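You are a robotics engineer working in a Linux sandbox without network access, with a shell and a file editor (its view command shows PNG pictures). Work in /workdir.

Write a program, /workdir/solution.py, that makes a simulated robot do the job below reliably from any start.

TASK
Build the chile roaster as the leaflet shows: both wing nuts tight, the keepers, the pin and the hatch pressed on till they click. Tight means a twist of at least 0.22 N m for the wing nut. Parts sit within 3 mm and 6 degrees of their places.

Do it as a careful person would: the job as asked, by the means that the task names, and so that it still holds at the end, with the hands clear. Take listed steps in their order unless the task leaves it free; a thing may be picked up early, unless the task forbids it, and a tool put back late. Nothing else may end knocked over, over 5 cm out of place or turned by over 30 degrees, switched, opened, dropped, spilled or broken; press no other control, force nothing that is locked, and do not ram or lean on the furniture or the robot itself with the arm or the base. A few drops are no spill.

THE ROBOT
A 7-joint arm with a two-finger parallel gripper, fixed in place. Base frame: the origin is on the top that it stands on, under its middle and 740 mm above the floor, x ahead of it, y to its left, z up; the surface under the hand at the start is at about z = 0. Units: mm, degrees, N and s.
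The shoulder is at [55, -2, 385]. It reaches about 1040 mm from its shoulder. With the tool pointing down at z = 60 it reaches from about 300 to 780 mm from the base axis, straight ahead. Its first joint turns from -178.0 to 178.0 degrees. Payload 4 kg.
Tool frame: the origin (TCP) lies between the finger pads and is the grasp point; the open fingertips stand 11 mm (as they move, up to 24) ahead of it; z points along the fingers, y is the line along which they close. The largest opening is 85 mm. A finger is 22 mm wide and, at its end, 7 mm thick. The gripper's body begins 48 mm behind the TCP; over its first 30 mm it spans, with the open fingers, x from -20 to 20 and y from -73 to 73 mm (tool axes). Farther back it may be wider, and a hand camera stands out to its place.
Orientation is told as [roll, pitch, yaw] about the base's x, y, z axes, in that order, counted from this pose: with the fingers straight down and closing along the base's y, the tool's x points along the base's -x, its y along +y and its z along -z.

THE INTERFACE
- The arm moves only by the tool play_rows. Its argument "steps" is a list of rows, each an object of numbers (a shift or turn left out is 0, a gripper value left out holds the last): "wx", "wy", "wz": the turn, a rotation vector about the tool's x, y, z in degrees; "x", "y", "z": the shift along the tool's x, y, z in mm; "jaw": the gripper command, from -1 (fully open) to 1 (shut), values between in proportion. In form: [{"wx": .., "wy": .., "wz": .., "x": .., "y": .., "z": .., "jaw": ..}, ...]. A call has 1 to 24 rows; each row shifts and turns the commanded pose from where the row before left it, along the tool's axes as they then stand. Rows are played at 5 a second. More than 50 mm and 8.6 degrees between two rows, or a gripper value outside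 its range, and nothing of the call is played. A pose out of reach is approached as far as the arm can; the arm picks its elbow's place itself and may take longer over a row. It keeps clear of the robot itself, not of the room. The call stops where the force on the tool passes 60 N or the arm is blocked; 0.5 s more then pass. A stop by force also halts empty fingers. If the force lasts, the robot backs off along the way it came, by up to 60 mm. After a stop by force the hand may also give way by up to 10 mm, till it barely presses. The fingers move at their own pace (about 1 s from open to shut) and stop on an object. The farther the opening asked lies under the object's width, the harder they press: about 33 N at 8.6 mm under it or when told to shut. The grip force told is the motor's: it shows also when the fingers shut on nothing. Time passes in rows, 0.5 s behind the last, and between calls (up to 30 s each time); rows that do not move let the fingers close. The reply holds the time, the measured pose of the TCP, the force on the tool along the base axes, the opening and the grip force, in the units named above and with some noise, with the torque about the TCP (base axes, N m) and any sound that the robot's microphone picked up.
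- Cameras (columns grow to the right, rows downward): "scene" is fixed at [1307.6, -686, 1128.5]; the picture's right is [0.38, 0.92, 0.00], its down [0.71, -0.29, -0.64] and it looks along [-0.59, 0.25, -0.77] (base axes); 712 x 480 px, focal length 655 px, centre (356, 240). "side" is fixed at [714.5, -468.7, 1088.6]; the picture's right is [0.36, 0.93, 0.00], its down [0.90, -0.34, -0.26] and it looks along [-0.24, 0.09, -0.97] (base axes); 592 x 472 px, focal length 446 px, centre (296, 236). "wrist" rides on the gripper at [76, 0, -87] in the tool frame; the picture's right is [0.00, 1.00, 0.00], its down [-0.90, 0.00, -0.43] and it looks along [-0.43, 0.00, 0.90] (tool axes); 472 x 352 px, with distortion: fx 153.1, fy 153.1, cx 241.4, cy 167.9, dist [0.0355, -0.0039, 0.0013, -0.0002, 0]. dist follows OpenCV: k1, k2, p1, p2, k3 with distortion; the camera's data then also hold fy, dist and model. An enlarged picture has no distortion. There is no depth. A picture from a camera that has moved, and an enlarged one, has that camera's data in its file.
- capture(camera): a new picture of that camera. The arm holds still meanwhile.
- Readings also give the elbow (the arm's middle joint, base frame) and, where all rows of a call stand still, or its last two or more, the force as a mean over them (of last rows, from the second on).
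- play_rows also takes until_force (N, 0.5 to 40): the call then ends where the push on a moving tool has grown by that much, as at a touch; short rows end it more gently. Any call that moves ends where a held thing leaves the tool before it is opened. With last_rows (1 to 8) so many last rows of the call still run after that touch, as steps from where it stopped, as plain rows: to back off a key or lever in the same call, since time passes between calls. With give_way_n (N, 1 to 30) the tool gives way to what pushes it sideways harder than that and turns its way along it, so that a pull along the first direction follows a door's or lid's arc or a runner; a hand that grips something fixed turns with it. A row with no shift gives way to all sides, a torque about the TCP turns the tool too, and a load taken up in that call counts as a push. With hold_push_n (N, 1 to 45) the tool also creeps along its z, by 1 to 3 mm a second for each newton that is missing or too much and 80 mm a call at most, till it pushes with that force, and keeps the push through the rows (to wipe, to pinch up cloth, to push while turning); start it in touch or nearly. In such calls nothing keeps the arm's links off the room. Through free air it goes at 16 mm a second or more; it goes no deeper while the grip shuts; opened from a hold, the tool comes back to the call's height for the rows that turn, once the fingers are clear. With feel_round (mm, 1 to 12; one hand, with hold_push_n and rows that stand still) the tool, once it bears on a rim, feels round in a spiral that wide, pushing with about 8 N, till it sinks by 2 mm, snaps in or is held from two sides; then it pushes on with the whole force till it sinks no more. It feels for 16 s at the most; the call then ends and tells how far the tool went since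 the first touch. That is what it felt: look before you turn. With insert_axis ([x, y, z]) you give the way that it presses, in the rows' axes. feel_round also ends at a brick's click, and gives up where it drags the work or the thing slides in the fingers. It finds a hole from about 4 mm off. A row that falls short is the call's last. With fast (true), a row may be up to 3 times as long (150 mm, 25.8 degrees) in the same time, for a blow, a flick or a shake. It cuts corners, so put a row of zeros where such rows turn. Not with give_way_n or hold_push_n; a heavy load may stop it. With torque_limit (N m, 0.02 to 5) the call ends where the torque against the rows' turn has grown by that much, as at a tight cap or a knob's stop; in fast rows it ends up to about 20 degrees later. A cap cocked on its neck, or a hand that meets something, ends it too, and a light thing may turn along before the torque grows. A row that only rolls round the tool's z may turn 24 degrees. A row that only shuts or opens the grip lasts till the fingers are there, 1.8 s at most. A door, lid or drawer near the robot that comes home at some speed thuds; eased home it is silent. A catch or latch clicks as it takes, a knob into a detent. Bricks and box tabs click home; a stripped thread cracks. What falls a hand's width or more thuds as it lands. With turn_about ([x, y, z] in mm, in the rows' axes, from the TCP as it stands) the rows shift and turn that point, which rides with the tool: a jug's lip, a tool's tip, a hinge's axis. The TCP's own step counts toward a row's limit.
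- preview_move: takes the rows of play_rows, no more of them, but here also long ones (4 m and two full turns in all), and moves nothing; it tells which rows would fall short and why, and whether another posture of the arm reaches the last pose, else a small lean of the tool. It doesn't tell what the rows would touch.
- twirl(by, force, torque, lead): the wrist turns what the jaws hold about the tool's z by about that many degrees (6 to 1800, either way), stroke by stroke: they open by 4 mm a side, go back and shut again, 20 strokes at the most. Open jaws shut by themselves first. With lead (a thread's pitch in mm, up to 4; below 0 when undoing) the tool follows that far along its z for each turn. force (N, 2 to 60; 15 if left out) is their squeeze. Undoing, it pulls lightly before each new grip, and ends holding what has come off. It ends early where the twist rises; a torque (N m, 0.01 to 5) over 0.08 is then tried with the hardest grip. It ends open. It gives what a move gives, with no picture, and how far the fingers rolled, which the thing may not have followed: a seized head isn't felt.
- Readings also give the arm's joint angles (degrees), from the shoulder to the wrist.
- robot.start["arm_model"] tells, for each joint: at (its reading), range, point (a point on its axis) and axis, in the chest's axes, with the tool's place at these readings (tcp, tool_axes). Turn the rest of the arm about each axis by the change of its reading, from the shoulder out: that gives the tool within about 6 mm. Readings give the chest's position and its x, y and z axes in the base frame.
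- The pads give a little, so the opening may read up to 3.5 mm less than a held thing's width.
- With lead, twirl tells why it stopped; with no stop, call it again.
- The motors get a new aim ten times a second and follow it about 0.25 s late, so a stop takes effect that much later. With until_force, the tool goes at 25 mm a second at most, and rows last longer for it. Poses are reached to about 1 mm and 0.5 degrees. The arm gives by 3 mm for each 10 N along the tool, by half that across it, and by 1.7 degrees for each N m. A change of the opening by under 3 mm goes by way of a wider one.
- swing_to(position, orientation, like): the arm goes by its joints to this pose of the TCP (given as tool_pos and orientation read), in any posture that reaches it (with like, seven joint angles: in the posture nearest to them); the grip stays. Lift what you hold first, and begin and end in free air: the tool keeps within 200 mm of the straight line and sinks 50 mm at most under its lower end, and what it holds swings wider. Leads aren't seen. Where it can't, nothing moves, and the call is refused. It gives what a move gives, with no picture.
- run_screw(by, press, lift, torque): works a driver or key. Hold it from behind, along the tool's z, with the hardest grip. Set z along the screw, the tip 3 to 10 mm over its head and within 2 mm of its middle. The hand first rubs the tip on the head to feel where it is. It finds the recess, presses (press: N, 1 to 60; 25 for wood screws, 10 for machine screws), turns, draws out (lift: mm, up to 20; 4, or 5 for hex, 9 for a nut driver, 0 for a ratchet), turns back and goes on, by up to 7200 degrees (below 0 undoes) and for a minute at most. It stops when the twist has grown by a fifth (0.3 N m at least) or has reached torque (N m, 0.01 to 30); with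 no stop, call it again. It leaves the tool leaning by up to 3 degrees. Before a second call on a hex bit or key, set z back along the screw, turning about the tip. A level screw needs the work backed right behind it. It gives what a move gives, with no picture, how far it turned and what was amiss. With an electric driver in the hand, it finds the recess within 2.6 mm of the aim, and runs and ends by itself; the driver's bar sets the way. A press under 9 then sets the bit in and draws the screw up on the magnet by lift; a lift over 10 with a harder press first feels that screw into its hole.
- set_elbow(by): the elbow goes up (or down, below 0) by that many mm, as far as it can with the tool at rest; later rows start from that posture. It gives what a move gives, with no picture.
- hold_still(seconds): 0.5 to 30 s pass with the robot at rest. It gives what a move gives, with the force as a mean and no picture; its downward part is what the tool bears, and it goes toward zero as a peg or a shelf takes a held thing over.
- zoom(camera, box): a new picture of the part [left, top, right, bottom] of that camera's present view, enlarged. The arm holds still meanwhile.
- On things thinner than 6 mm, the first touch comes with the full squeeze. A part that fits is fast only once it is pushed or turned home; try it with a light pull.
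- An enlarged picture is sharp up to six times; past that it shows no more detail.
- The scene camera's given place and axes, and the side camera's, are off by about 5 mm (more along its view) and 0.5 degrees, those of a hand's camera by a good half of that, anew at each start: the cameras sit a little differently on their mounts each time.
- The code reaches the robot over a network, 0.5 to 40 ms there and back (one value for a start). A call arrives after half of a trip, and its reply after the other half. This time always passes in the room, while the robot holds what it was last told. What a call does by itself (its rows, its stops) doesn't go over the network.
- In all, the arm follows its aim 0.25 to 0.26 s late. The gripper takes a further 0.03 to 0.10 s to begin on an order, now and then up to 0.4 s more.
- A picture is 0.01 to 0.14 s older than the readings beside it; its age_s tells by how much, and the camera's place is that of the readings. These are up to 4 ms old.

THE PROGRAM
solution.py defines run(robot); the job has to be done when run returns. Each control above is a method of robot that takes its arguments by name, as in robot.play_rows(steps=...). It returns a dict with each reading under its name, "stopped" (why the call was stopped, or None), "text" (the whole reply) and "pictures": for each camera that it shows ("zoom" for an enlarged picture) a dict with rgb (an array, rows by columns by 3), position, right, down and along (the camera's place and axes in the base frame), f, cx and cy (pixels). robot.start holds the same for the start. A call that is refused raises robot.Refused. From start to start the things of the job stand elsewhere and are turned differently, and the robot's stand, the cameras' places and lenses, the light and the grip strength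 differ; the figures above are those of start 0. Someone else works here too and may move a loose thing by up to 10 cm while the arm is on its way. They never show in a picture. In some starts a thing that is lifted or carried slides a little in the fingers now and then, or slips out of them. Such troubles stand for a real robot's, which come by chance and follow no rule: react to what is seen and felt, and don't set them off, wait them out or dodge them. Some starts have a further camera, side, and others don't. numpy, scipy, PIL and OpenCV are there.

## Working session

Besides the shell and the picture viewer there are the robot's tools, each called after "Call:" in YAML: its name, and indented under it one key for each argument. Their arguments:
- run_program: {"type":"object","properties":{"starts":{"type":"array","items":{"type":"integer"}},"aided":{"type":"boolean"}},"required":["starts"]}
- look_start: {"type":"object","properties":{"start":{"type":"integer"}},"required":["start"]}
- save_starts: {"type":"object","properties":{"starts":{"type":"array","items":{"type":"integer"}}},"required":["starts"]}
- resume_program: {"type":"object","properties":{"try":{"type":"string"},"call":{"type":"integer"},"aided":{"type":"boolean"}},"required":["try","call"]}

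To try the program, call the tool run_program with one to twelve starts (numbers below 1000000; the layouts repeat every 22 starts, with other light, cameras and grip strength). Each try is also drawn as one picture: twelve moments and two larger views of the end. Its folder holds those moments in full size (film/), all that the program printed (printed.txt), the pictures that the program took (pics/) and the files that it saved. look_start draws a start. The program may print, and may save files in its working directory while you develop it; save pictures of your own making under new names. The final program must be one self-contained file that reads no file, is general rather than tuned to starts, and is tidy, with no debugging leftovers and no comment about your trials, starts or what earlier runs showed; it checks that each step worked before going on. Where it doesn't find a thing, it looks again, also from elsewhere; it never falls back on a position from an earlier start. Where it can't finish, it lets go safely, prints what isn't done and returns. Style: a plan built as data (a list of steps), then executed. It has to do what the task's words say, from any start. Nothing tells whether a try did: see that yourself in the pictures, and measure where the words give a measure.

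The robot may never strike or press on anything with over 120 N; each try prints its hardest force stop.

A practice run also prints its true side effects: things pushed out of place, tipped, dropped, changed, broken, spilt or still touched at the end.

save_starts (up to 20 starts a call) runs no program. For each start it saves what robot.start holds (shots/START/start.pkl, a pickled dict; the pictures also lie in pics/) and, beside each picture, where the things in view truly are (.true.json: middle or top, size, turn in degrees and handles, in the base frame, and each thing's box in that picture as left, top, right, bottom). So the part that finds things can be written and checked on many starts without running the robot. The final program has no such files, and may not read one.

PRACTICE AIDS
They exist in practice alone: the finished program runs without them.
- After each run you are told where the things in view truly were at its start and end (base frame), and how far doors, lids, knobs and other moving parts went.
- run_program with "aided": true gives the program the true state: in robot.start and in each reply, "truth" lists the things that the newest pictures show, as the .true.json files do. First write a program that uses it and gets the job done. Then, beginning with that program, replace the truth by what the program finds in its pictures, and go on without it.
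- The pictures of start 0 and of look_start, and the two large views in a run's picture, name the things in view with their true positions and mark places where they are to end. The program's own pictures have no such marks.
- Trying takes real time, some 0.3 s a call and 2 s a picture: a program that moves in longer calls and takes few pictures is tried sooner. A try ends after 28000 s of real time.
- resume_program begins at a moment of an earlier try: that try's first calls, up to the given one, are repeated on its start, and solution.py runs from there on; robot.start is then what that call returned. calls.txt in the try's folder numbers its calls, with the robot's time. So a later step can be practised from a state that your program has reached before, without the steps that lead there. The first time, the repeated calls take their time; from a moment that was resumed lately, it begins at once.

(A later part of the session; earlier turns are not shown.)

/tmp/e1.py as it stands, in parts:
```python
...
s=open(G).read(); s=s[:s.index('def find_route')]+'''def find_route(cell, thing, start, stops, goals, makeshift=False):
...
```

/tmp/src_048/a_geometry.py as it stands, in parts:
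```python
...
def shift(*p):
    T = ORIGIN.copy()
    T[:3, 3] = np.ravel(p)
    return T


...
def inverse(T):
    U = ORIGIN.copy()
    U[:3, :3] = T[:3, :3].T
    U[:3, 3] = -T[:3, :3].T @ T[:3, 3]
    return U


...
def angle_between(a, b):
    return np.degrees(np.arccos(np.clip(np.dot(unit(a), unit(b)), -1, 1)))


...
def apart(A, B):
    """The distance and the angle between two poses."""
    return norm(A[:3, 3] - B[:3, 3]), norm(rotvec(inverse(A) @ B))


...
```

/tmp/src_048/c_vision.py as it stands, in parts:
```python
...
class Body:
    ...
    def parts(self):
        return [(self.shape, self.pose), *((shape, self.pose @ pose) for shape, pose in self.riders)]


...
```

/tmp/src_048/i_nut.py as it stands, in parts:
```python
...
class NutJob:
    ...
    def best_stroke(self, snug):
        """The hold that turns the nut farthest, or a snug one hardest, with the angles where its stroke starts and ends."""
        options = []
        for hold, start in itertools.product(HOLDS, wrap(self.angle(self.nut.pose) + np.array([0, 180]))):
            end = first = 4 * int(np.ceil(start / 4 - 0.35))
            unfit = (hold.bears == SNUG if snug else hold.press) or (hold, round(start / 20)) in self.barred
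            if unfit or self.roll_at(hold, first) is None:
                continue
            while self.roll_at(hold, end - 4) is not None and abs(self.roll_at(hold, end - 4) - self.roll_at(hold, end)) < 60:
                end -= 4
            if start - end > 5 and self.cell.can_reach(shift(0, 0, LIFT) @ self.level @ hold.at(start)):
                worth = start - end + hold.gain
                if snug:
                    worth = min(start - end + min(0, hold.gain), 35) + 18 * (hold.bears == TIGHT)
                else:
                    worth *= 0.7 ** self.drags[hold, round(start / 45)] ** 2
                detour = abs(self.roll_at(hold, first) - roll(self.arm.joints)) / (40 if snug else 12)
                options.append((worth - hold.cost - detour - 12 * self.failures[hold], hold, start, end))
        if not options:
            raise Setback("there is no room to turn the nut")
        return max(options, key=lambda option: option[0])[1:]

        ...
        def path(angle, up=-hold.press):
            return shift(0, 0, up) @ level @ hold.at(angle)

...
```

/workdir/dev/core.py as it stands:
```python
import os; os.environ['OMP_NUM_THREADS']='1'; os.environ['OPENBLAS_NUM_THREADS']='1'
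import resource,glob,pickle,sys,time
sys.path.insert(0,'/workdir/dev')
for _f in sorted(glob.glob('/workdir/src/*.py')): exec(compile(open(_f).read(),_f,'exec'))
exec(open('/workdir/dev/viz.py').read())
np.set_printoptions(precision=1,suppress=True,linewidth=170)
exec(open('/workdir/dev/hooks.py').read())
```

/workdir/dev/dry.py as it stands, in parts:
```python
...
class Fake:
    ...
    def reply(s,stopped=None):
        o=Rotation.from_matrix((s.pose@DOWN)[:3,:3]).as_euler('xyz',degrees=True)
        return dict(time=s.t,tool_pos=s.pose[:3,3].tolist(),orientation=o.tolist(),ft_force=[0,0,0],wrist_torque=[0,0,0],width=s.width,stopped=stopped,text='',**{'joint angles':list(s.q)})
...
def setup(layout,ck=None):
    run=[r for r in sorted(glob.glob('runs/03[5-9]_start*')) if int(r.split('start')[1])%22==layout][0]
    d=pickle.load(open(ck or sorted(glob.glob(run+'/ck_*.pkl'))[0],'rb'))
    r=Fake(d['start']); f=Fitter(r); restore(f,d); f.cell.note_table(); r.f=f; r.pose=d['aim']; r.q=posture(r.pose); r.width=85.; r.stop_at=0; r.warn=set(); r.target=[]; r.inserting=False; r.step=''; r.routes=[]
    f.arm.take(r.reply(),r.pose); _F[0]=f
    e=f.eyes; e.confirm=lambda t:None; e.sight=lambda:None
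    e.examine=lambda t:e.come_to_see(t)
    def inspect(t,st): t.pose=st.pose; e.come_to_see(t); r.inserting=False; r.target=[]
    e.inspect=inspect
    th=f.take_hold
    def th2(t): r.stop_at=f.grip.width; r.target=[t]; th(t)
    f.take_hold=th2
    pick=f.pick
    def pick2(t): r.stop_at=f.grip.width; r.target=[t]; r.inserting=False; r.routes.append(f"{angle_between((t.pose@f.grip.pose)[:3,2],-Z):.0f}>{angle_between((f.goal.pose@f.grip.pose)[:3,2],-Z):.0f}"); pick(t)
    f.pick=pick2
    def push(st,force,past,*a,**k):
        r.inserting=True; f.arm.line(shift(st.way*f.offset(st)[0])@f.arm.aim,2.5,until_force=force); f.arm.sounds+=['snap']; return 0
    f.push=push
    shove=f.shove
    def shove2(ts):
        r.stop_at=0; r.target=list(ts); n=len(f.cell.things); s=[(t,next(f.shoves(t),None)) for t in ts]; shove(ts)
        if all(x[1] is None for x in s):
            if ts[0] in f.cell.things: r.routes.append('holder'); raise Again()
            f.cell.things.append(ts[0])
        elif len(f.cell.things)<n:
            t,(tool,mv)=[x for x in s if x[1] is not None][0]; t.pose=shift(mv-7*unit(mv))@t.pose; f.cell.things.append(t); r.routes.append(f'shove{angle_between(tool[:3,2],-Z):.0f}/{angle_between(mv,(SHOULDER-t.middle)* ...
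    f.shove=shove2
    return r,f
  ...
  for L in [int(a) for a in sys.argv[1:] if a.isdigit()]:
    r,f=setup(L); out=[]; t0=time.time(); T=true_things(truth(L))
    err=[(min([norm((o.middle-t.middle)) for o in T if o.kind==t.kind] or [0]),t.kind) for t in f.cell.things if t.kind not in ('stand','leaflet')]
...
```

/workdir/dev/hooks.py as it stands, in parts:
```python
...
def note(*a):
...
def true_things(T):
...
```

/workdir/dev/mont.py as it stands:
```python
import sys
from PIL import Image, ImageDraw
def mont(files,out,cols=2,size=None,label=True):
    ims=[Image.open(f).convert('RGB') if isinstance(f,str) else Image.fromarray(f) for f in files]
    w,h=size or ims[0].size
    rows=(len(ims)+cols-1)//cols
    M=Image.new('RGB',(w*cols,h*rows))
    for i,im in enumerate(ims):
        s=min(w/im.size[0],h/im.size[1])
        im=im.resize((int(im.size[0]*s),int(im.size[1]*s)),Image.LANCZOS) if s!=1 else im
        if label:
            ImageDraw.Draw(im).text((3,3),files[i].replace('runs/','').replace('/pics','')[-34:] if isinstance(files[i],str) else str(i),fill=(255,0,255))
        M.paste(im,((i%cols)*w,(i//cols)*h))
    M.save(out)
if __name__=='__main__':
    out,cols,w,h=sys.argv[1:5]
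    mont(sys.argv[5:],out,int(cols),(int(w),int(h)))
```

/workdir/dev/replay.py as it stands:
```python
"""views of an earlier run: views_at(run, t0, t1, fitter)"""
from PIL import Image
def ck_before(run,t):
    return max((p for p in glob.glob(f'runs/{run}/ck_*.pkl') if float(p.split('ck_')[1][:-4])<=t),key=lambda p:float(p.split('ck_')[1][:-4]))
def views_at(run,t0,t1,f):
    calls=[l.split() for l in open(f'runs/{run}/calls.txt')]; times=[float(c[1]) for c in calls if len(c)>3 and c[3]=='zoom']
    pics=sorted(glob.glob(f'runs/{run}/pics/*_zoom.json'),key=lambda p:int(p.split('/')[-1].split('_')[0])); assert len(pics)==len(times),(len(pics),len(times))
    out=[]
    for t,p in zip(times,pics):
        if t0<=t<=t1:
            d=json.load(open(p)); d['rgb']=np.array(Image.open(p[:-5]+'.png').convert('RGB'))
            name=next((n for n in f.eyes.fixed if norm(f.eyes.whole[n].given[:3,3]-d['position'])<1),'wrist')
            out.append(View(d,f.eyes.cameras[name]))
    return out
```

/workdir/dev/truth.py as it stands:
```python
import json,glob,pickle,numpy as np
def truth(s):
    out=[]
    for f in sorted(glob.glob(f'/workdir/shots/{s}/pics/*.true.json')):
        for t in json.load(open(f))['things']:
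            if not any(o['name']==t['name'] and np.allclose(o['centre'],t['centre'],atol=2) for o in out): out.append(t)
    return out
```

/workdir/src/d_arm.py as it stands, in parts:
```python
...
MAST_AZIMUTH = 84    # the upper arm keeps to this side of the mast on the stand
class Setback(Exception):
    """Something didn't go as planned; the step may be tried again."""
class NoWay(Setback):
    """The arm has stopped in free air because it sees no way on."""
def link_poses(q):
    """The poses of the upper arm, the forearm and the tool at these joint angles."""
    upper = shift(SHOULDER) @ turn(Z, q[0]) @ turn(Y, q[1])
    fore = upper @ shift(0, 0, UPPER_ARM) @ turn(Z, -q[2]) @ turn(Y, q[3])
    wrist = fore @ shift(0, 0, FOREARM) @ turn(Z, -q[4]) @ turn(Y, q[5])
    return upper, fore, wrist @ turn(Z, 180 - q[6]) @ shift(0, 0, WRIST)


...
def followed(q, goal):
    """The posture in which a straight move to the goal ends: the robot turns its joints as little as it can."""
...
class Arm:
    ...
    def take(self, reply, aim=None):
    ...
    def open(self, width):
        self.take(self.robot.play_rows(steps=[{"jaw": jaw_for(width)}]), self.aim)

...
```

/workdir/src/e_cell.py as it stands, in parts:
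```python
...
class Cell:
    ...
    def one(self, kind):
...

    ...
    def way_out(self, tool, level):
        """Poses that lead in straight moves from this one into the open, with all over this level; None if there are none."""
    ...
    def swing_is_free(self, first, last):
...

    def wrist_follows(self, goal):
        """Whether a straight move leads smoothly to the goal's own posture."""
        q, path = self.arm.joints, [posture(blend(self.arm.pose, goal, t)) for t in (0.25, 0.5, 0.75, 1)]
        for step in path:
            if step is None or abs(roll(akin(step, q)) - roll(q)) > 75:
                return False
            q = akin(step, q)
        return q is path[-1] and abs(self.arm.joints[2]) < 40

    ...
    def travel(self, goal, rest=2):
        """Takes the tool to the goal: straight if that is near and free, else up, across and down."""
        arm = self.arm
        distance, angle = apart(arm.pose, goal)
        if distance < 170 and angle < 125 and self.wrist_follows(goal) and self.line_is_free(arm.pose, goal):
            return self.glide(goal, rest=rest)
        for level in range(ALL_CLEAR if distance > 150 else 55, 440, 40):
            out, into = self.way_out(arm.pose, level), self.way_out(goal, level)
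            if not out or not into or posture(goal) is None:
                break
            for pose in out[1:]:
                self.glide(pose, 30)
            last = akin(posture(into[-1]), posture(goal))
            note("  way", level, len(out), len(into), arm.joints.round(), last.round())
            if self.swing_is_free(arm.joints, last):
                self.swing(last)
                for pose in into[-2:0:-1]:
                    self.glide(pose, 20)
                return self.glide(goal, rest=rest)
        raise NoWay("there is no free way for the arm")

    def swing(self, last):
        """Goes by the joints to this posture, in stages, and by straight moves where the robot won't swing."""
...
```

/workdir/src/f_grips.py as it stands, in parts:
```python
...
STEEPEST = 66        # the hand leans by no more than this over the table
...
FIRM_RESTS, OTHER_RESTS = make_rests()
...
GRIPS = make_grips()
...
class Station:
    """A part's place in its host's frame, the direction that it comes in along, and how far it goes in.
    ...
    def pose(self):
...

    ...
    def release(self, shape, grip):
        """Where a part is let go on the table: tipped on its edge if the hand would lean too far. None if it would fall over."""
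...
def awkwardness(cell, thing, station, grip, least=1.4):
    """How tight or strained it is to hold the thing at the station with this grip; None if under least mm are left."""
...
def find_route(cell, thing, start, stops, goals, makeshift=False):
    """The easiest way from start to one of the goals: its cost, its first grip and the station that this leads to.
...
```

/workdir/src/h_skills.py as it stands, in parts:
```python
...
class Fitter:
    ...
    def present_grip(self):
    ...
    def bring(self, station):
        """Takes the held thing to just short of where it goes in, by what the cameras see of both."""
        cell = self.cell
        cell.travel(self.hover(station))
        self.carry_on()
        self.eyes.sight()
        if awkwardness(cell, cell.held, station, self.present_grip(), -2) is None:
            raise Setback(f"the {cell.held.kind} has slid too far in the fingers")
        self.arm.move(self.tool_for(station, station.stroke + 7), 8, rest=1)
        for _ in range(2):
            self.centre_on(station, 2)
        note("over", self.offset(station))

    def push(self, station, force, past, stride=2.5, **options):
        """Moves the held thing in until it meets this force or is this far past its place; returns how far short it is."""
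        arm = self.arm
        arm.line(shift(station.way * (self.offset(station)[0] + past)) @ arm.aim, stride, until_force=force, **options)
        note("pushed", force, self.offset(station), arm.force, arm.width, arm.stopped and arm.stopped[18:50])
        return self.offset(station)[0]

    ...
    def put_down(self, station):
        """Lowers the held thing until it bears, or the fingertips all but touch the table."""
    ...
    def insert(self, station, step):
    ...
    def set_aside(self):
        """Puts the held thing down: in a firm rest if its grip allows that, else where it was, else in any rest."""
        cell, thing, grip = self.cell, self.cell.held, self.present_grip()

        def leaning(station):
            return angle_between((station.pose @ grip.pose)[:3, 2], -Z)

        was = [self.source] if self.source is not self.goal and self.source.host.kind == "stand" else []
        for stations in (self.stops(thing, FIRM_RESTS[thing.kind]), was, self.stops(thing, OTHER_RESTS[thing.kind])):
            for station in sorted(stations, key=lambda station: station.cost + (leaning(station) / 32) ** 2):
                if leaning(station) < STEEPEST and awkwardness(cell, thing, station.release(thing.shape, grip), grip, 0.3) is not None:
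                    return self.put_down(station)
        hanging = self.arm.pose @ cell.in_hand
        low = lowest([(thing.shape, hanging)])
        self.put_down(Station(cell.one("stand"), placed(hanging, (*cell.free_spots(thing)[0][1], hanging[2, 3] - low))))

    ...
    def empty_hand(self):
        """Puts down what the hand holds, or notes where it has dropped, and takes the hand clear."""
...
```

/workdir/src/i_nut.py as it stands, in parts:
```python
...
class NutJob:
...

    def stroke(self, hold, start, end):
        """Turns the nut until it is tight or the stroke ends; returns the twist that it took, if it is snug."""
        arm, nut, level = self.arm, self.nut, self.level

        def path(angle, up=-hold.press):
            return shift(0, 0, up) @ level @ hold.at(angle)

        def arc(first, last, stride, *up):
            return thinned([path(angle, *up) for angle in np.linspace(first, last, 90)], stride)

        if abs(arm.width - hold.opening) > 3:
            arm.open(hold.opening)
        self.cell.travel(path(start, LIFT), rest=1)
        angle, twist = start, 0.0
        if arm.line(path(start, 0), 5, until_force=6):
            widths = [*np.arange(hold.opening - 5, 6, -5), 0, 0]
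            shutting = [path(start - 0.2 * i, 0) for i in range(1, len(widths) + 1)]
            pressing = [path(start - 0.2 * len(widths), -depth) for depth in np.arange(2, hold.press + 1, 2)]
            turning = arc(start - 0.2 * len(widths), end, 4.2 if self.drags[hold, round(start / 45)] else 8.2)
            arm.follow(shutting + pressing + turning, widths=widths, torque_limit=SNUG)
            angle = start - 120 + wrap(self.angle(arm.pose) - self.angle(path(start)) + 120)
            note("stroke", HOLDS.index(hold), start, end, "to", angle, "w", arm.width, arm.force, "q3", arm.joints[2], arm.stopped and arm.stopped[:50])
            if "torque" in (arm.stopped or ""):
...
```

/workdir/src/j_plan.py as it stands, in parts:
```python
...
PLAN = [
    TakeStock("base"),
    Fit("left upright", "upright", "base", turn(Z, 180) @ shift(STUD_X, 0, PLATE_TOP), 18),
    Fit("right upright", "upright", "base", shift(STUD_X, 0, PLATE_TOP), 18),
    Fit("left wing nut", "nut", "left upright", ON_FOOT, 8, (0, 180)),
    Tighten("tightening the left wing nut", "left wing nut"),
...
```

```bash
cd /workdir && cp -r src /tmp/src_059 && python - <<'E'
import sys; sys.path.insert(0,'dev'); from ed import *
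sub('src/e_cell.py','''    def wrist_follows(self, goal):''','''    def way_across(self, last, bulges):
        """Postures by which the arm swings freely to this one, turned aside halfway by one of these angles; None if there are none."""
        first = self.arm.joints
        for bulge in bulges:
            via = (first + last) / 2 + bulge * np.eye(7)[0]
            way = [via, last] if bulge else [last]
            if (via[0] < MAST_AZIMUTH or not bulge) and all(map(self.swing_is_free, [first, *way], way)):
                return way
        return None

    def wrist_follows(self, goal):''')
sub('src/e_cell.py','''        arm = self.arm
        distance, angle = apart(arm.pose, goal)
        if distance < 170''','''        arm, out, into = self.arm, [], []
        distance, angle = apart(arm.pose, goal)
        if distance < 170''')
sub('src/e_cell.py','''            out, into = self.way_out(arm.pose, level), self.way_out(goal, level)
''','''            out, into = self.way_out(arm.pose, level) or out[-1:], self.way_out(goal, level) or into
''')
sub('src/e_cell.py','''            if self.swing_is_free(arm.joints, last):
                self.swing(last)
''','''            if across := self.way_across(last, (0,) if level < 280 else (0, -12, 12, -24, 24)):
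                note("  detour") if len(across) > 1 else 0
                for q in across:
                    self.swing(q)
''')
sub('src/h_skills.py','''        if awkwardness(cell, cell.held, station, self.present_grip(), -2) is None:
''','''        grip = self.present_grip()
        if max(apart(grip.pose, self.grip.pose)) > 2.5 and awkwardness(cell, cell.held, station, grip, -2) is None:
''')
sub('src/h_skills.py','''            for station in sorted(stations, key=lambda station: station.cost + (leaning(station) / 32) ** 2):
                if leaning(station) < STEEPEST and awkwardness(cell, thing, station.release(thing.shape, grip), grip, 0.3) is not None:
                    return self.put_down(station)
''','''            stations = sorted(stations, key=lambda station: station.cost + (leaning(station) / 32) ** 2)
            for station in itertools.islice(filter(serves, stations), 4):
                with contextlib.suppress(NoWay):
                    return self.put_down(station)
''')
sub('src/h_skills.py','''        was = [self.source] if''','''        def serves(station):
            return leaning(station) < STEEPEST and awkwardness(cell, thing, station.release(thing.shape, grip), grip, 0.3) is not None

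        was = [self.source] if''')
sub('src/i_nut.py','''    def stroke(self, hold, start, end):''','''    def last_angle(self, path, start, end):
        """How far towards its end the wrist can follow a stroke from the posture that it is in."""
        q = self.arm.joints
        for angle in np.arange(start, end, -4):
            q = followed(q, path(max(angle - 4, end)))
            if np.abs(q[[4, 6]]).max() > 178:
                note("trimmed", start, end, angle, q.round())
                if start - angle < 6:
                    raise NoWay("the wrist is at its end")
                return angle
        return end

    def stroke(self, hold, start, end):''')
sub('src/i_nut.py','''        angle, twist = start, 0.0
''','''        angle, twist, end = start, 0.0, self.last_angle(path, start, end)
''')
E
cat src/g_eyes.py | sed -n 95,219p; for s in 64 86; do grep -n "route crank\|SETBACK\|spot crank" runs/059_start$s/log.txt | cut -c1-150; done
```

```text
        for _, tool in sorted(options, key=lambda option: option[0]):
            shapes, margin = cell.moving(tool), 25 if floor < 100 else 50
            if lowest(shapes) > floor and cell.room(shapes, margin) >= margin and cell.can_reach(tool):
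                if self.share_seen("wrist", thing, tool) > 0.5:
                    cell.travel(tool)
                    return True
        return False

    def come_to_see(self, thing):
        """Moves the hand, by a little if that will do, to where its camera sees the thing from near."""
        cell, here = self.cell, self.arm.pose
        over = thing.corners[:, 2].max() - lowest(cell.moving(here))
        options = []
        for x, y, z in itertools.product((0, -35, 35, -70), (0, -30, 30), (14, 45)):
            move = (over + z) * Z + (here[:3, :2] @ (x, y)) * (1, 1, 0)
            if norm(here[:2, 3] + move[:2] - thing.middle[:2]) < 110:
                options.append((norm(move) / 400 - self.share_seen("wrist", thing, shift(move) @ here), shift(move) @ here))
        for cost, tool in sorted(options, key=lambda option: option[0]):
            if cost < -0.45 and cell.can_reach(tool) and cell.room(cell.moving(tool), 4) >= 4 and cell.line_is_free(here, tool):
                return cell.glide(tool, rest=2)
        if not any(self.go_and_see(thing, distance) for distance in (180, 230, 300)):
            raise Setback(f"there is no place from which to see the {thing.kind}")

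    def refit(self, thing, views, doubt, guesses=None, reach=6.0, **options):
        """The best fit from the thing's pose or from these poses, of which the first is the likeliest."""
        bodies = []
        for guess in guesses or [thing.pose]:
            bodies.append(Body(thing.shape, guess, doubt, **options))
            fit(bodies[-1:], views, self.cell.scenery(thing), reach=reach)
            if bodies[-1].support > PLAIN:
                break
        trace(thing.kind, sorted(bodies, key=lambda body: -body.support - 0.06 * (body is bodies[0]))[:1], views, [thing.pose], len(bodies))
        return max(bodies, key=lambda body: body.support + 0.06 * (body is bodies[0]))

    def refit_build(self, views):
        """Finds the base again, near or farther off, by all that is fast on it; returns whether it was seen."""
        cell, base, bodies = self.cell, self.cell.one("base"), []
        fast = [thing for thing in cell.things if thing.host and thing.kind in ("upright", "spreader", "keeper")]
        riders = [(thing.shape, inverse(base.pose) @ thing.pose) for thing in fast]
        for doubt in (3, 8, 16):
            bodies.append(Body(base.shape, base.pose, (0.01, 0.01, doubt / 5, doubt, doubt, 0.01), riders=riders))
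            fit(bodies[-1:], views, cell.scenery(base, *fast), [view.camera for view in views if view.camera.doubt is LOCALLY], 2 * doubt)
            if bodies[-1].support > 0.7:
                break
        body = max(bodies, key=lambda body: body.support)
        trace("build", [body], views, [base.pose], len(bodies))
        if body.support > SEEN:
            cell.move(base, body.pose)
        return body.support > SEEN

    def confirm(self, thing):
        """Finds a loose thing again from where the hand is, or gives it up as lost."""
        if thing.lies_flat:
            views = [self.zoom("wrist", thing.corners, 12)]
            body = self.refit(thing, views, ON_TABLE, reach=8)
        if not thing.lies_flat or body.support < PLAIN:
            views = self.close_ups(thing, 12)
            body = self.refit(thing, views, (4, 4, 6, 4, 4, 1), reach=8)
        thing.pose = body.pose
        if body.support < WELL_SEEN:
            self.cell.things.remove(thing)
            raise Setback(f"the {thing.kind} isn't where it was")
        if thing.kind == "keeper":
            self.confirm_way_up(thing, views[-1])

    def confirm_way_up(self, keeper, view):
        """A keeper's outline is much the same whichever long face is up, but its seam and its pocket tell."""
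        shape, bodies = make_keeper(detailed=True), []
        for pose in keeper.pose @ [ORIGIN, *LOOKALIKES["keeper"]]:
            pose = shift(0, 0, lowest([(shape, keeper.pose)]) - lowest([(shape, pose)])) @ pose
            bodies.append(Body(shape, pose @ turn(Z, 180 * (pose[2, 0] > 0.5)), ON_TABLE))
            fit(bodies[-1:], [view], self.cell.scenery(keeper), reach=3)
        best = max(bodies, key=lambda body: body.samples * (3 * body.support - 2) + 15 * (body is bodies[0]))
        note("way up", [round(body.samples * (3 * body.support - 2)) for body in bodies])
        if best is not bodies[0]:
            keeper.pose = best.pose
            raise Setback("the keeper lies on another face")

    def examine(self, drum):
        """Finds how the drum lies in its forks; returns the views of it."""
        self.come_to_see(drum)
        views = self.close_ups(drum, 15)
        self.refit_build(views)
        guesses = [drum.pose @ turn(X, angle) for angle in ROLLS]
        body = self.refit(drum, views, DRUM_PLAY, guesses, axes=drum.pose[:3, :3])
        if body.support < 0.4:
            raise Setback("the drum isn't seen in its forks")
        self.cell.move(drum, body.pose)
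        return views

    def inspect(self, thing, station):
        """Finds a part that was let go at or over its station, if need be by a search round it, or gives it up as lost."""
        cell, doubt = self.cell, (4, 4, 6, 1.5, 1.5, 2)
        thing.pose = station.pose
        self.come_to_see(thing)
        views = self.close_ups(thing, 25)
        self.refit_build(views)
        axis, angles = (X, ROLLS) if thing.kind == "drum" else (station.along, (0, 25, -25, 55, -55, 90))
        guesses = [shift(-share * station.stroke * station.way) @ station.pose @ turn(axis, angle)
                   for angle in angles for share in (0, 0.4, 0.8)]
        body = self.refit(thing, views, doubt, guesses)
        if body.support < 0.7:
            if any(self.go_and_see(thing, distance, ALL_CLEAR) for distance in (230, 300)):
                views += self.close_ups(thing, 40)
            found = locate(thing.kind, [Clues(view, [], 0.7) for view in views], cell.scenery(thing),
                           lambda points: points[:, 2] > 0, scattered(thing.shape, station.pose))[1]
            body = self.refit(thing, views, doubt, guesses[:1] + [body.pose] + [found] * (found is not None))
        thing.pose = body.pose
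        if body.support < WELL_SEEN:
            cell.things.remove(thing)
            raise Setback(f"the {thing.kind} isn't seen at its place")

    def sight(self):
        """Finds the thing in the fingers, and what it goes on, in the same pictures."""
        cell, thing, tool = self.cell, self.cell.held, self.arm.pose
        views = self.close_ups(thing, 25)
        if not self.refit_build(views):
            raise Setback("the base isn't where it was")
        pads = (0, 0, tip_reach(self.arm.width) - 7)
        guesses = [shift(0, 0, -slide) @ tool @ turn_about(pads, Y, swing) @ cell.in_hand
                   for swing in (0, -15, 15, -35, 35, -60, 60) for slide in (0, 7)]
        body = self.refit(thing, views, IN_FINGERS, guesses, axes=tool[:3, :3], pivot=apply(inverse(cell.in_hand), pads))
        if body.support < (WELL_SEEN if apart(body.pose, guesses[0])[1] < 10 else PLAIN):
            raise Setback(f"the {thing.kind} isn't seen well in the fingers")
        thing.pose, cell.in_hand = body.pose, inverse(tool) @ body.pose
17:30 spot crank 0.69 [910.14 -371.56 35.02] [0 0 1]
538:1476 route crank 20.68 lean 44.95 44.95 15 22 False [0 0 1] [0 0 1]
548:1512 SETBACK crank the crank isn't where it was
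557:1523 spot crank 0.8 [744.6 -166.79 10.13] [0 1 0.04]
576:1588 route crank 41.6 lean 2.16 2.16 18.4 22 False [0 1 0.04] [0 1 0.04]
582:1615 route crank 26.93 lean 30.09 60.72 18.4 22 False [-0 1 0.04] [0.98 0 0.21]
587:1636 route crank 6.59 lean 49.85 38.74 18.4 22 True [0.98 -0 0.21] [0 0.07 1]
630:1734 SETBACK linch pin no grip leads the pin to its place
644:1772 SETBACK linch pin no grip leads the pin to its place
19:28 spot crank 0.69 [909.46 -372.16 35.06] [0 0 1]
604:1632 route crank 21.98 lean 44.97 44.97 15 22 False [0 0 1] [0 0 1]
612:1664 SETBACK crank the crank isn't where it was
621:1676 spot crank 0.8 [657.05 -109.55 10.12] [0 -1 0.04]
640:1744 route crank 43.86 lean 2.16 2.16 18.4 22 False [0 -1 0.04] [0 -1 0.04]
646:1767 route crank 29.19 lean 30.04 60.72 18.4 22 False [0 -1 0.04] [0.98 0 0.21]
653:1805 route crank 4.44 lean 48.01 29.96 22.2 22 True [0.98 -0 0.21] [0 -0.01 1]
692:1896 SETBACK linch pin no grip leads the pin to its place
706:1935 SETBACK linch pin no grip leads the pin to its place
```

```bash
cd /workdir && cat > /tmp/t3.py <<'E'
exec(open('dev/dry.py').read().split("if __name__")[0])
exec(open('dev/replay.py').read())
np.set_printoptions(precision=2,suppress=True,linewidth=150)
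for run,t in (('059_start42',1450),('059_start64',1470)):
    r,f=setup(5,ck_before(run,t)); c=f.cell; print(f.tag)
    th=c.one('crank'); st=[s for s in PLAN if s.name=='crank'][0]
    goals=[Station(f.parts['drum'],st.place,st.along,st.stroke)]
    src=Station(c.one('stand'),th.pose,stroke=6)
    t0=time.time()
    stops=f.stops(th,FIRM_RESTS['crank'],8,15)
    for i in range(4):
      try:
        cost,g,to=find_route(c,th,src,stops,goals,True); print(cost,angle_between((th.pose@g.pose)[:3,2],-Z),angle_between((to.pose@g.pose)[:3,2],-Z),g.width,to.pose[2,:3],to.pose[:3,3],time.time()-t0)
        if to in goals: break
        th.pose=to.pose; src=Station(c.one('stand'),th.pose,stroke=6)
      except Setback as e: print(e); break
E
python /tmp/t3.py
```

```text
crank
no grip leads the crank to its place
crank
no grip leads the crank to its place
```

```bash
cd /workdir && python dev/mont.py /tmp/m.jpg 3 472 352 runs/059_start42/fit166.jpg runs/059_start42/fit167.jpg runs/059_start42/fit168.jpg; for s in 231 237 221; do echo == $s; grep -n "SETBACK\|HEARD\|lean.*then" runs/059_start$s/log.txt | cut -c1-130; done; grep -n "no room to turn" -B9 -A3 runs/059_start237/log.txt | grep -v "fit" | cut -c1-150
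```

```text
== 231
411:1228 SETBACK drum the fingers missed the drum
447:1309 HEARD heard: snap
466:1354 HEARD heard: snap
543:1559 HEARD heard: snap
563:1593 HEARD heard: snap
580:1623 lean -0.5 then -0.82
== 237
118:306 SETBACK tightening the left wing nut there is no room to turn the nut
138:325 SETBACK tightening the left wing nut there is no room to turn the nut
480:1293 HEARD heard: snap
496:1326 HEARD heard: snap
566:1503 HEARD heard: snap
589:1541 HEARD heard: snap
606:1573 lean -2.58 then -2.74
== 221
379:1100 SETBACK flame spreader no grip leads the spreader to its place
401:1163 SETBACK flame spreader a move was stopped (stopped in row 5: the held thing left the tool; the commanded pose is now the 
446:1267 SETBACK left keeper a move was stopped (stopped in row 5: the held thing left the tool; the commanded pose is now the mea
459:1294 SETBACK left keeper the keeper lies on another face
480:1343 HEARD heard: snap
515:1425 HEARD heard: snap
577:1574 HEARD heard: snap
599:1614 HEARD heard: snap
617:1655 lean -1.29 then -1.38
110-289 nut at -4.89 4.19 total 536.34 drag 0.29
111-292   way 55 2 2 [27 78 -13 23 10 86 -28] [28 68 -0 42 0 69 -30]
112-301 stroke 27 -4.89 -92 to -54.38 w 4.1 [-3.5 -0.2 0.3] q3 8.8 stopped in row 17: the torque grew by the amount a
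113-301 twist 0.13
116-306 nut at -54.31 3.93 total 585.83 drag 0.41
117-306 tightness 0.13 0.13 49.42
118:306 SETBACK tightening the left wing nut there is no room to turn the nut
--
129-312 CHECKPOINT tightening the left wing nut 311.9 cpu 28 rss 350
132-321 stroke 27 -54 -92 to -63.34 w 4.1 [-1.9 0.2 -0.3] q3 -7.5 stopped in row 6: the torque grew by the amount as
133-321 twist 0.13
136-325 nut at -63.69 3.69 total 595.16 drag 0.32
137-325 tightness 0.13 0.13 9.69
138:325 SETBACK tightening the left wing nut there is no room to turn the nut
```

View /tmp/m.jpg

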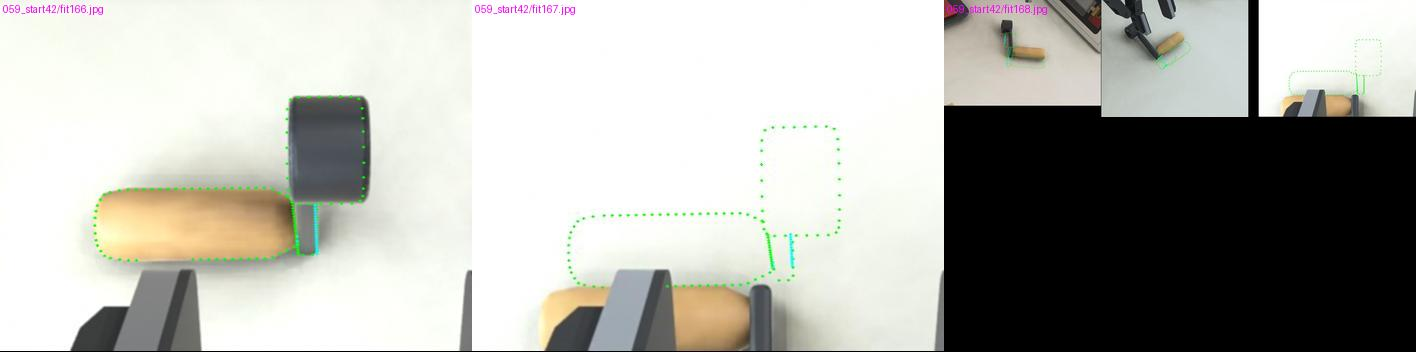

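```bash
cd /workdir && sed -n 60,290p runs/059_start237/log.txt | grep -v "fit\|way" | cut -c1-125
```

```text
141 gripped 14.7 14 [-0.05 -0.45 0.95] [-0.23 -0.02 0.05]
143 hover (1 0.92 0.83)
154 over (10.57 [0.34 0.6 0])
156 pushed 4 (0.27 [0.23 0.16 0]) [0 0.1 0] 14.7 the force on the tool changed by
161 sits 0.57 0.58 ()
161 CHECKPOINT tightening the left wing nut 161.3 cpu 23 rss 350
173 stroke 27 10 -92 to -92.13 w 3.9 [1.4 -0.1 -2] q3 -12.8 None
179 nut at -90.54 5.55 total 102.13 drag 3.33
187 stroke 41 89.46 36 to 36.18 w 14 [-1.9 -3.8 0.9] q3 -16.6 None
191 nut at -5.72 5.2 total 189.81 drag 0.08
214 stroke 0 -5.72 -92 to -91.86 w 4.1 [-1.1 -0.2 -0.7] q3 -16.9 None
220 nut at -91.49 5.03 total 275.96 drag 1.52
237 stroke 41 88.51 36 to 35.88 w 14.3 [-0.5 -0.6 -0.2] q3 5.5 None
241 nut at -5.85 4.7 total 362.99 drag 0.34
263 stroke 0 -5.85 -92 to -92.05 w 4 [-1 0.1 -0.5] q3 -18 None
268 nut at -91.34 4.54 total 449.18 drag 2.5
286 stroke 41 88.66 36 to 35.91 w 13.5 [0.2 -0.4 0.3] q3 6.7 None
289 nut at -4.89 4.19 total 536.34 drag 0.29
301 stroke 27 -4.89 -92 to -54.38 w 4.1 [-3.5 -0.2 0.3] q3 8.8 stopped in row 17: the torque grew by the amount a
301 twist 0.13
306 nut at -54.31 3.93 total 585.83 drag 0.41
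306 tightness 0.13 0.13 49.42
306 SETBACK tightening the left wing nut there is no room to turn the nut
312 CHECKPOINT tightening the left wing nut 311.9 cpu 28 rss 350
321 stroke 27 -54 -92 to -63.34 w 4.1 [-1.9 0.2 -0.3] q3 -7.5 stopped in row 6: the torque grew by the amount as
321 twist 0.13
325 nut at -63.69 3.69 total 595.16 drag 0.32
325 tightness 0.13 0.13 9.69
325 SETBACK tightening the left wing nut there is no room to turn the nut
333 CHECKPOINT tightening the left wing nut 333.3 cpu 30 rss 350
346 stroke 27 -63.06 -92 to -91.95 w 4.1 [1.1 0 0.3] q3 -20.1 None
350 nut at -91.84 3.51 total 624.06 drag 0.8
360 stroke 41 88.16 36 to 35.87 w 13.7 [-2.6 -0.7 -0.2] q3 -2.9 None
364 nut at -5.05 3.25 total 710.74 drag 0.46
376 stroke 27 -5.05 -92 to -91.85 w 3.9 [-2.4 -0.2 -0.8] q3 -32.6 None
381 nut at -90.18 2.96 total 797.54 drag 2.26
390 stroke 41 89.82 36 to 36.14 w 14.1 [0.5 -4 2.3] q3 -32 None
394 nut at 167.85 2.72 total 885.62 drag 1.31
424 stroke 0 -12.15 -92 to -92.01 w 3.8 [0.1 0.2 0.2] q3 -18.1 None
430 nut at -91.6 2.6 total 965.48 drag 2.44
447 stroke 41 88.4 36 to 35.78 w 14 [2.3 -0.9 0.5] q3 6.5 None
450 nut at -5.85 2.35 total 1052.5 drag 0.62
464 stroke 27 -5.85 -92 to -87.46 w 3.8 [0.9 0.8 0.3] q3 -20.4 stopped in row 5: the torque grew by the amount as
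464 twist 0.13
469 nut at -87.3 2.05 total 1134.11 drag 3.44
469 tightness 0.13 0.13 81.45
477 stroke 41 92.7 36 to 36.03 w 14.1 [1.3 -3.7 2.2] q3 -23.9 None
481 nut at 168.6 1.78 total 1225.18 drag 2.11
493 stroke 31 -11.4 -36 to -35.94 w 13.8 [-0.1 -1.8 0.1] q3 0 None
497 nut at -33.14 1.73 total 1239.72 drag 1.08
506 stroke 27 -33.14 -92 to -91.88 w 3.9 [-2.2 0.8 -0.9] q3 -16.3 None
511 nut at -91.67 1.48 total 1298.45 drag 2.82
518 stroke 41 88.33 36 to 87.39 w 16.8 [0.7 0.3 0] q3 -7.1 stopped in row 5: the held thing left the tool; th
522 nut at 45.86 1.41 total 1332.29 drag 0.41
533 stroke 27 45.86 -92 to -91.76 w 4 [-1.4 2.4 -0.1] q3 -14.6 None
538 nut at -90.47 1.01 total 1469.91 drag 3.64
547 stroke 41 89.53 36 to 36.11 w 13.3 [-1.4 -0.4 2.4] q3 -22.1 None
551 nut at 170.53 0.75 total 1557.73 drag 0.39
562 stroke 31 -9.47 -36 to -36.06 w 14.2 [1.1 2.2 -0.2] q3 0 None
566 nut at -32.9 0.71 total 1574.32 drag 0.44
584 stroke 0 -32.9 -92 to -92.26 w 4 [2 0.2 -0.8] q3 -19.1 None
588 nut at -91.9 0.67 total 1633.68 drag 1.54
607 stroke 41 88.1 36 to 36.06 w 13.6 [-3.1 0.3 -0.3] q3 4.5 None
610 nut at 170.41 0.4 total 1720.12 drag 0.49
617 stroke 31 -9.59 -36 to -36.07 w 14 [-0.3 -1.9 -0.2] q3 -11.9 None
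621 nut at -32.5 0.35 total 1736.6 drag 0.24
642 stroke 0 -32.5 -92 to -91.89 w 3.9 [1.3 0.1 -2.1] q3 -18.7 None
648 nut at -91.14 0.29 total 1795.99 drag 2.05
666 stroke 41 88.86 36 to 36.16 w 13.7 [-2.2 -2.8 1.3] q3 4.7 None
670 nut at 170.09 0.02 total 1883.09 drag 0.49
675 stroke 30 -9.91 -32 to -32.26 w 14.2 [-1.8 -0.8 0] q3 -7.5 None
679 nut at -29.56 0 total 1895.44 drag 0.08
690 stroke 27 -29.56 -92 to -91.65 w 4.1 [-1.8 -0.9 -1.4] q3 -29.3 None
695 nut at -91.13 0 total 1957.54 drag 3.35
706 stroke 41 88.87 36 to 51.56 w 13.7 [0.9 -0.2 -0.6] q3 -26.7 stopped in row 19: the torque grew by the amount a
707    48.56 0.09 13.7 [1.75 -1.89 -0.13]
708    45.56 0.14 13.7 [1.37 -2.11 1.13]
709    42.56 0.14 13.7 [1.36 -2.09 1.57]
710    39.56 0.12 13.7 [1.93 -1.6 1.53]
711    36.56 0.19 13.7 [1.78 -2.1 0.62]
714   rest (0.14 0.09 0.05 0.1)
714 twist 0.15
718 nut at -5.88 0 total 2044.25 drag 0.28
718 tightness 0.15 0.15 94.76
729 stroke 28 -5.88 -40 to -11.09 w 4.3 [0.2 -0.4 0.4] q3 0.4 stopped in row 11: the torque grew by the amount a
730    -14.09 0.24 5 [-3 -1.85 12.29]
731    -17.09 0.19 5.4 [-2.71 -2.09 12.03]
732    -20.09 0.19 5.7 [-2.44 -2.2 12.09]
734    -23.09 0.22 6 [-2.52 -2.1 11.75]
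735    -26.09 0.2 6.5 [-0.31 -0.63 10.16]
736    -29.09 0.2 6.5 [-0.15 0.42 10.86]
737    -32.09 0.2 6.8 [-0.46 0.72 10.75]
738    -35.09 0.16 7.2 [-0.1 0.39 10.92]
739    -38.09 0.23 7.5 [1.1 1.9 10.33]
742   rest (0.17 0.18 0.18 0.16)
742 twist 0.21
747 nut at -14.33 0 total 2060.46 drag 2.53
747 tightness 0.21 0.21 8.45
753 stroke 31 -14.33 -36 to -16.87 w 14.4 [-0.5 -2.1 0.7] q3 -15.7 stopped in row 7: the torque grew by the amount as
754    -19.87 -0.01 14 [0.49 -2.55 0.07]
755    -22.87 0.23 14.5 [0.82 -2.51 -0.3]
756    -25.87 0.28 14.5 [1.76 -1.73 0.32]
758    -28.87 0.34 14.5 [2.43 -0.78 -0.12]
```

```bash
cd /workdir && python - <<'E'
import sys; sys.path.insert(0,'dev'); from ed import *
sub('src/i_nut.py','''        if not options:
            raise Setback("there is no room to turn the nut")
''','''        if not options and snug:
            return self.best_stroke(False)
        if not options:
            raise Setback("there is no room to turn the nut")
''')
sub('dev/dry.py',"sorted(glob.glob('runs/03[5-9]_start*'))","sorted(glob.glob('runs/03[5-9]_start*')+glob.glob('runs/059_start*'))")
sub('dev/dry.py',"sorted(glob.glob(run+'/ck_*.pkl'))[0]","min(glob.glob(run+'/ck_*.pkl'),key=lambda p:float(p.split('ck_')[1][:-4]))")
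sub('dev/dry.py',"T=true_things(truth(L))","T=true_things(truth(L)) if L<20 else []")
E
(timeout 400 python dev/dry.py 20 21 0 1 2 3 4 5 6 7 8 -n -v > /tmp/d1.txt 2>&1 &  timeout 400 python dev/dry.py 9 10 11 12 13 14 15 16 17 18 19 -n -v > /tmp/d2.txt 2>&1; wait); grep -h "trimmed\|detour\|Traceback\|Error\| sim " /tmp/d1.txt /tmp/d2.txt | cut -c1-420
```

```text
20 err0.0upright upr:0>0 upr:0>0 nut:0>0 2.1/half:CCCCttTTPHTT nut:0>0 1.2/half:CCCtttTTTTTT spr:15>15 dru:0>0 kee:0>0 kee:0>0 cra:45>45,15>15 steer1 pin:shove40/5,45>45 hat:30>30 steer1 sim 688 {}
21 err0.0upright upr:0>0 upr:0>0 nut:0>0 1.2/half:CCCttTTTTTTT nut:0>0 1.2/half:CCCtttTPPtTC spr:15>15 dru:20>20 kee:0>0 kee:0>0 cra:15>15 steer1 pin:0>0 hat:0>0 steer1 sim 561 {}
0 err1.5drum upr:0>0 upr:15>15,0>0 nut:0>0 1.2/half:CCCCttTPPHTT nut:0>0 2.0/half:CCCCttTTTTTT spr:0>0 dru:0>0 kee:0>0 kee:15>15,holder,shove50/31,30>30(12s) cra:0>0 steer1 pin:60>30,45>45 hat:0>0 steer1 15>15 sim 721 right_wing_nut:q7 {}
1 err1.4holder upr:0>0 upr:0>0 nut:0>0 1.9/half:CCCtttTTTTTC nut:0>0 1.9/half:CCCtttTTTTTT spr:30>30,0>0 dru:0>0 kee:0>0 kee:15>15 cra:15>15 steer1 pin:0>0 hat:0>0 steer1 sim 608 {}
189 trimmed 92 -88 12 [94 59 47 110 114 -43 -179]
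212 trimmed 92 -88 12 [93 59 44 110 115 -41 -180]
2 err1.2crank upr:0>0 upr:0>0 nut:0>0 1.9/half:CCCttTTTTTTC nut:0>0 2.0/half:CCCttTTTTTTT spr:0>0 dru:0>0 kee:0>0 kee:0>0 cra:15>15 steer1 pin:0>0,60>30,60>30(9s) hat:0>0 steer1 sim 650 {}
3 err1.0hatch upr:0>0 upr:30>30 nut:0>0 1.9/half:CCCttTTTTTTC nut:0>0 1.2/half:CCCttTTTTTTT spr:0>0 dru:0>0 kee:0>0 kee:0>0 cra:15>15 steer1 pin:0>0 hat:0>0 steer1 sim 579 {}
209 trimmed -27 -92 -27 [77 59 46 111 113 -42 -198]
Traceback (most recent call last):
4 err2.1keeper upr:0>0 upr:0>0 nut:0>0 1.9/half:CCCtttTPPHHC nut:0>0 [tightening the right wing nut: the wrist is at its end []] spr:15>15,0>0 dru:0>0 kee:0>0 kee:15>15 cra:9>2,30>61,55>64 steer1 pin:0>0 hat:15>15 steer1 sim 705 crank:elbow flame_spreader:q7 tightening_the_right_wing_nut:q7 {}
5 err1.1nut upr:0>0 upr:0>0 nut:0>0 1.9/half:CCCttTTTTTTC nut:0>0 1.2/half:CCCttTTTTTTT spr:30>30,0>0 dru:0>0 kee:0>0 kee:0>0 cra:15>15 steer1 pin:30>60 hat:0>0 steer1 sim 640 {}
6 err2.2keeper upr:0>0 upr:30>30 nut:0>0 1.9/half:CCCtttpPPHCC nut:0>0 1.2/half:CCCttTTTTTTT spr:15>15 dru:0>0 kee:0>0 kee:0>0 cra:0>0 steer1 pin:0>0 hat:15>15 steer1 sim 569 {}
7 err1.4keeper upr:0>0 upr:0>0 nut:0>0 1.2/half:CCCttTTTTTTT nut:0>0 2.0/half:CCCttTTPPHTC spr:0>0 dru:20>20 kee:0>0 kee:30>30 cra:2>2,30>61,33>45 steer1 pin:0>0 hat:0>0 steer1 sim 667 {}
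8 err1.7keeper upr:0>0 upr:0>0 nut:0>0 1.2/half:CCCttTTTTTTT nut:0>0 1.9/half:CCCtttTPPHTC spr:15>15 dru:0>0 kee:0>0 kee:0>0 cra:15>15 steer1 pin:0>0 hat:0>0 steer1 sim 577 {}
9 err1.5crank upr:0>0 upr:45>45 nut:0>0 1.9/half:CCCtttTPPHHC nut:0>0 1.9/half:CCCttTTTTTTT spr:15>15 dru:0>0 kee:0>0 kee:0>0 cra:30>30 steer1 pin:15>15 hat:0>0 steer1 sim 664 {}
10 err2.3hatch upr:0>0 upr:15>15 nut:0>0 1.9/half:CCCttTTTTTTT nut:0>0 1.2/half:CCCttTTTTTTT spr:0>0 dru:0>0 kee:0>0 kee:0>0 cra:15>15 steer1 pin:15>15 hat:0>0 steer1 sim 577 tightening_the_right_wing_nut:unreach {}
11 err1.4keeper upr:0>0 upr:30>30 nut:0>0 1.9/half:CCCttTTTTTTT nut:15>15 1.9/half:CCCttTTTTTTT spr:0>0 dru:0>0 kee:0>0 kee:1>0 cra:2>2,30>61,33>45 steer1 pin:0>0 hat:0>0 steer1 sim 677 {}
12 err1.8hatch upr:0>0 upr:0>0 nut:0>0 1.9/half:CCCtttTTPHHC nut:0>0 1.9/half:CCCttTTTTTTT spr:15>15,0>0 dru:0>0 kee:15>15 kee:15>15 cra:15>15 steer1 pin:0>0 hat:0>0 steer1 sim 598 {}
13 err1.4nut upr:0>0 upr:0>0 nut:0>0 1.2/half:CCCttTTTTTTT nut:0>0 2.0/half:CCCtttTPPHTC spr:15>15 dru:20>20 kee:0>0 kee:0>0 cra:29>64 steer1 pin:0>0 hat:15>15 steer1 sim 584 {}
14 err1.7crank upr:0>0 upr:15>15 nut:0>0 1.9/half:CCCttTTTPHHC nut:0>0 1.2/half:CCCttTTTTTTT spr:45>45,0>0 dru:0>0 kee:0>0 kee:0>0 cra:15>15 steer1 pin:0>0 hat:0>0 steer1 sim 588 {}
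15 err1.2keeper upr:0>0 upr:30>30 nut:0>0 2.0/half:CCCCttpPPHHC nut:0>0 1.9/half:CCCttTTTTTTT spr:0>0 dru:0>0 kee:0>0 kee:0>0 cra:15>15 steer1 pin:45>45 hat:15>15 steer1 sim 593 {}
16 err3.6crank upr:0>0 upr:0>0 nut:0>0 1.9/half:CCCttppPPHCC nut:30>30 1.2/half:CCCttTTTTTTT spr:0>0 dru:0>0 kee:0>0 kee:0>0 cra:11>2,30>61,33>45 steer1 pin:0>0 hat:30>30 steer1 sim 672 tightening_the_right_wing_nut:unreach {}
17 err1.3crank upr:0>0 upr:0>0 nut:0>0 1.9/half:CCCtttTPPHHC nut:0>0 1.2/half:CCCttTTTTTTT spr:30>30,0>0 dru:0>0 kee:0>0 kee:0>0 cra:30>61,33>45 steer1 pin:0>0 hat:15>15 steer1 sim 656 crank:rolljump {}
18 err1.3crank upr:0>0 upr:30>30 nut:0>0 1.9/half:CCCtttpPPHCC nut:0>0 1.2/half:CCCttTTTTTTT spr:15>15 dru:0>0 kee:0>0 kee:0>0 cra:15>15 steer1 pin:15>15 hat:0>0 steer1 sim 583 {}
19 err1.1hatch upr:0>0 upr:0>0 nut:0>0 1.9/half:CCCttTTTTTTC nut:0>0 1.9/half:CCCttTTTTTTT spr:15>15 dru:0>0 kee:0>0 kee:0>0 cra:0>0 steer1 pin:45>45 hat:0>0 steer1 sim 616 tightening_the_right_wing_nut:rolljump {}
```

```bash
cd /workdir && grep -h "UNREACH\|ROLLJUMP" -B1 /tmp/d2.txt | cut -c1-170 | head -30; cat > /tmp/t4.py <<'E'
exec(open('dev/dry.py').read().split("if __name__")[0])
exec(open('dev/replay.py').read())
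np.set_printoptions(precision=1,suppress=True,linewidth=150)
r,f=setup(5,ck_before('059_start42',1600)); c=f.cell
th=c.one('crank'); st=[s for s in PLAN if s.name=='crank'][0]
goal=Station(f.parts['drum'],st.place,st.along,st.stroke)
r.q=np.array([-5,84,-20,26,46,103,-10.]); r.pose=link_poses(r.q)[2]; r.width=18.4; r.stop_at=18.4; f.arm.take(r.reply(),r.pose)
f.grip=min((g for g in GRIPS['crank'] if g.width==18.4),key=lambda g:sum(apart(shift(-goal.way*49)@goal.pose@g.pose,r.pose)))
print(apart(shift(-goal.way*49)@goal.pose@f.grip.pose,r.pose))
c.held=th; c.in_hand=inverse(f.grip.pose); f.goal=goal; f.source=Station(c.one('stand'),th.pose); r.target=[th]
f.empty_hand(); print(r.warn, th.pose[:3,3], c.held)
E
python /tmp/t4.py
```

```text
217   way 175 2 2 [38 30 -36 116 26 42 -88] [31 25 0 140 81 -31 -26]
221 UNREACH [31.04 24.64 0 140.31 81.38 -30.86 -25.96] [278.09 314.47 185.5]
--
222 JUMP [27.64 36.13 -2.14 123.83 89.77 -29.07 -35.84] [29.21 41.61 -0 124.33 -100.62 30.89 155.9] line move
222 UNREACH [27.55 41.64 -2.28 124.33 79.23 -29.44 -23.56] [375.46 355.33 109.1]
--
396 gripped 18.4 18.4 [0 -0 -0] [0 0 0]
398 ROLLJUMP [80.45 42.06 -38.24 134.61 -66.9 -44.1 -146.23] [78.48 37.83 -40.71 133.99 106.66 42.03 39.97]
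398 JUMP [80.45 42.06 -38.24 134.61 -66.9 -44.1 -146.23] [78.48 37.83 -40.71 133.99 106.66 42.03 39.97] line move
398 ROLLJUMP [79.98 37.08 -38.47 133.99 -72.92 -40.52 -140.72] [78.48 37.83 -40.71 133.99 106.66 42.03 39.97]
--
400   way 135 2 2 [80 37 -38 134 -73 -41 -141] [81 50 0 126 -45 -58 17]
400 ROLLJUMP [79.98 37.08 -38.47 133.99 -72.92 -40.52 -140.72] [82.29 31.9 -34.56 133.22 101.66 35.32 44.09]
400 JUMP [79.98 37.08 -38.47 133.99 -72.92 -40.52 -140.72] [82.29 31.9 -34.56 133.22 101.66 35.32 44.09] line move
400 ROLLJUMP [79.48 33.03 -38.62 133.22 -78.79 -37.79 -135.08] [79.64 28.82 -37.66 132.22 94.5 34.81 51.49]
400 JUMP [79.48 33.03 -38.62 133.22 -78.79 -37.79 -135.08] [79.64 28.82 -37.66 132.22 94.5 34.81 51.49] line move
400 ROLLJUMP [78.74 29.17 -38.96 132.22 -85.5 -35.56 -128.41] [79.64 28.82 -37.66 132.22 94.5 34.81 51.49]
--
209 JUMP [68.66 62.18 5.73 82.49 -166.89 -59.75 27.13] [65.35 66.78 -0 73.58 17.29 71.12 -160.18] stroke nutjob
209 ROLLJUMP [68.9 66.98 6.92 73.58 -168.9 -70.05 24.32] [64.67 72.15 -0 63.63 15.9 81.86 -162.58]
--
212 stroke 0 -19 -92 to -92 w 3 [0 0 0] q3 7.89 None
212 ROLLJUMP [68.25 72.39 7.89 63.63 -170.87 -80.87 21.94] [64.67 72.15 -0 63.63 15.9 81.86 -162.58]
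212 JUMP [68.25 72.39 7.89 63.63 -170.87 -80.87 21.94] [64.67 72.15 -0 63.63 15.9 81.86 -162.58] stroke nutjob
213 ROLLJUMP [68.25 72.39 7.89 63.63 -170.87 -80.87 21.94] [64.67 71.02 0 64.1 15.87 82.51 -162.39]
213 JUMP [68.25 72.39 7.89 63.63 -170.87 -80.87 21.94] [64.67 71.02 0 64.1 15.87 82.51 -162.39] stroke nutjob
213 ROLLJUMP [68.29 71.25 7.94 64.1 -170.8 -81.51 22.13] [64.67 69.9 0 64.5 15.85 83.19 -162.2]
213 JUMP [68.29 71.25 7.94 64.1 -170.8 -81.51 22.13] [64.67 69.9 0 64.5 15.85 83.19 -162.2] stroke nutjob
213 ROLLJUMP [68.32 70.14 7.99 64.5 -170.74 -82.19 22.33] [64.67 69.9 0 64.5 15.85 83.19 -162.2]
213 JUMP [68.32 70.14 7.99 64.5 -170.74 -82.19 22.33] [64.67 69.9 0 64.5 15.85 83.19 -162.2] stroke nutjob
(np.float64(59.73095374534772), np.float64(1.5652012534003654))
set() [ 678.6 -161.4    2.1] None
```

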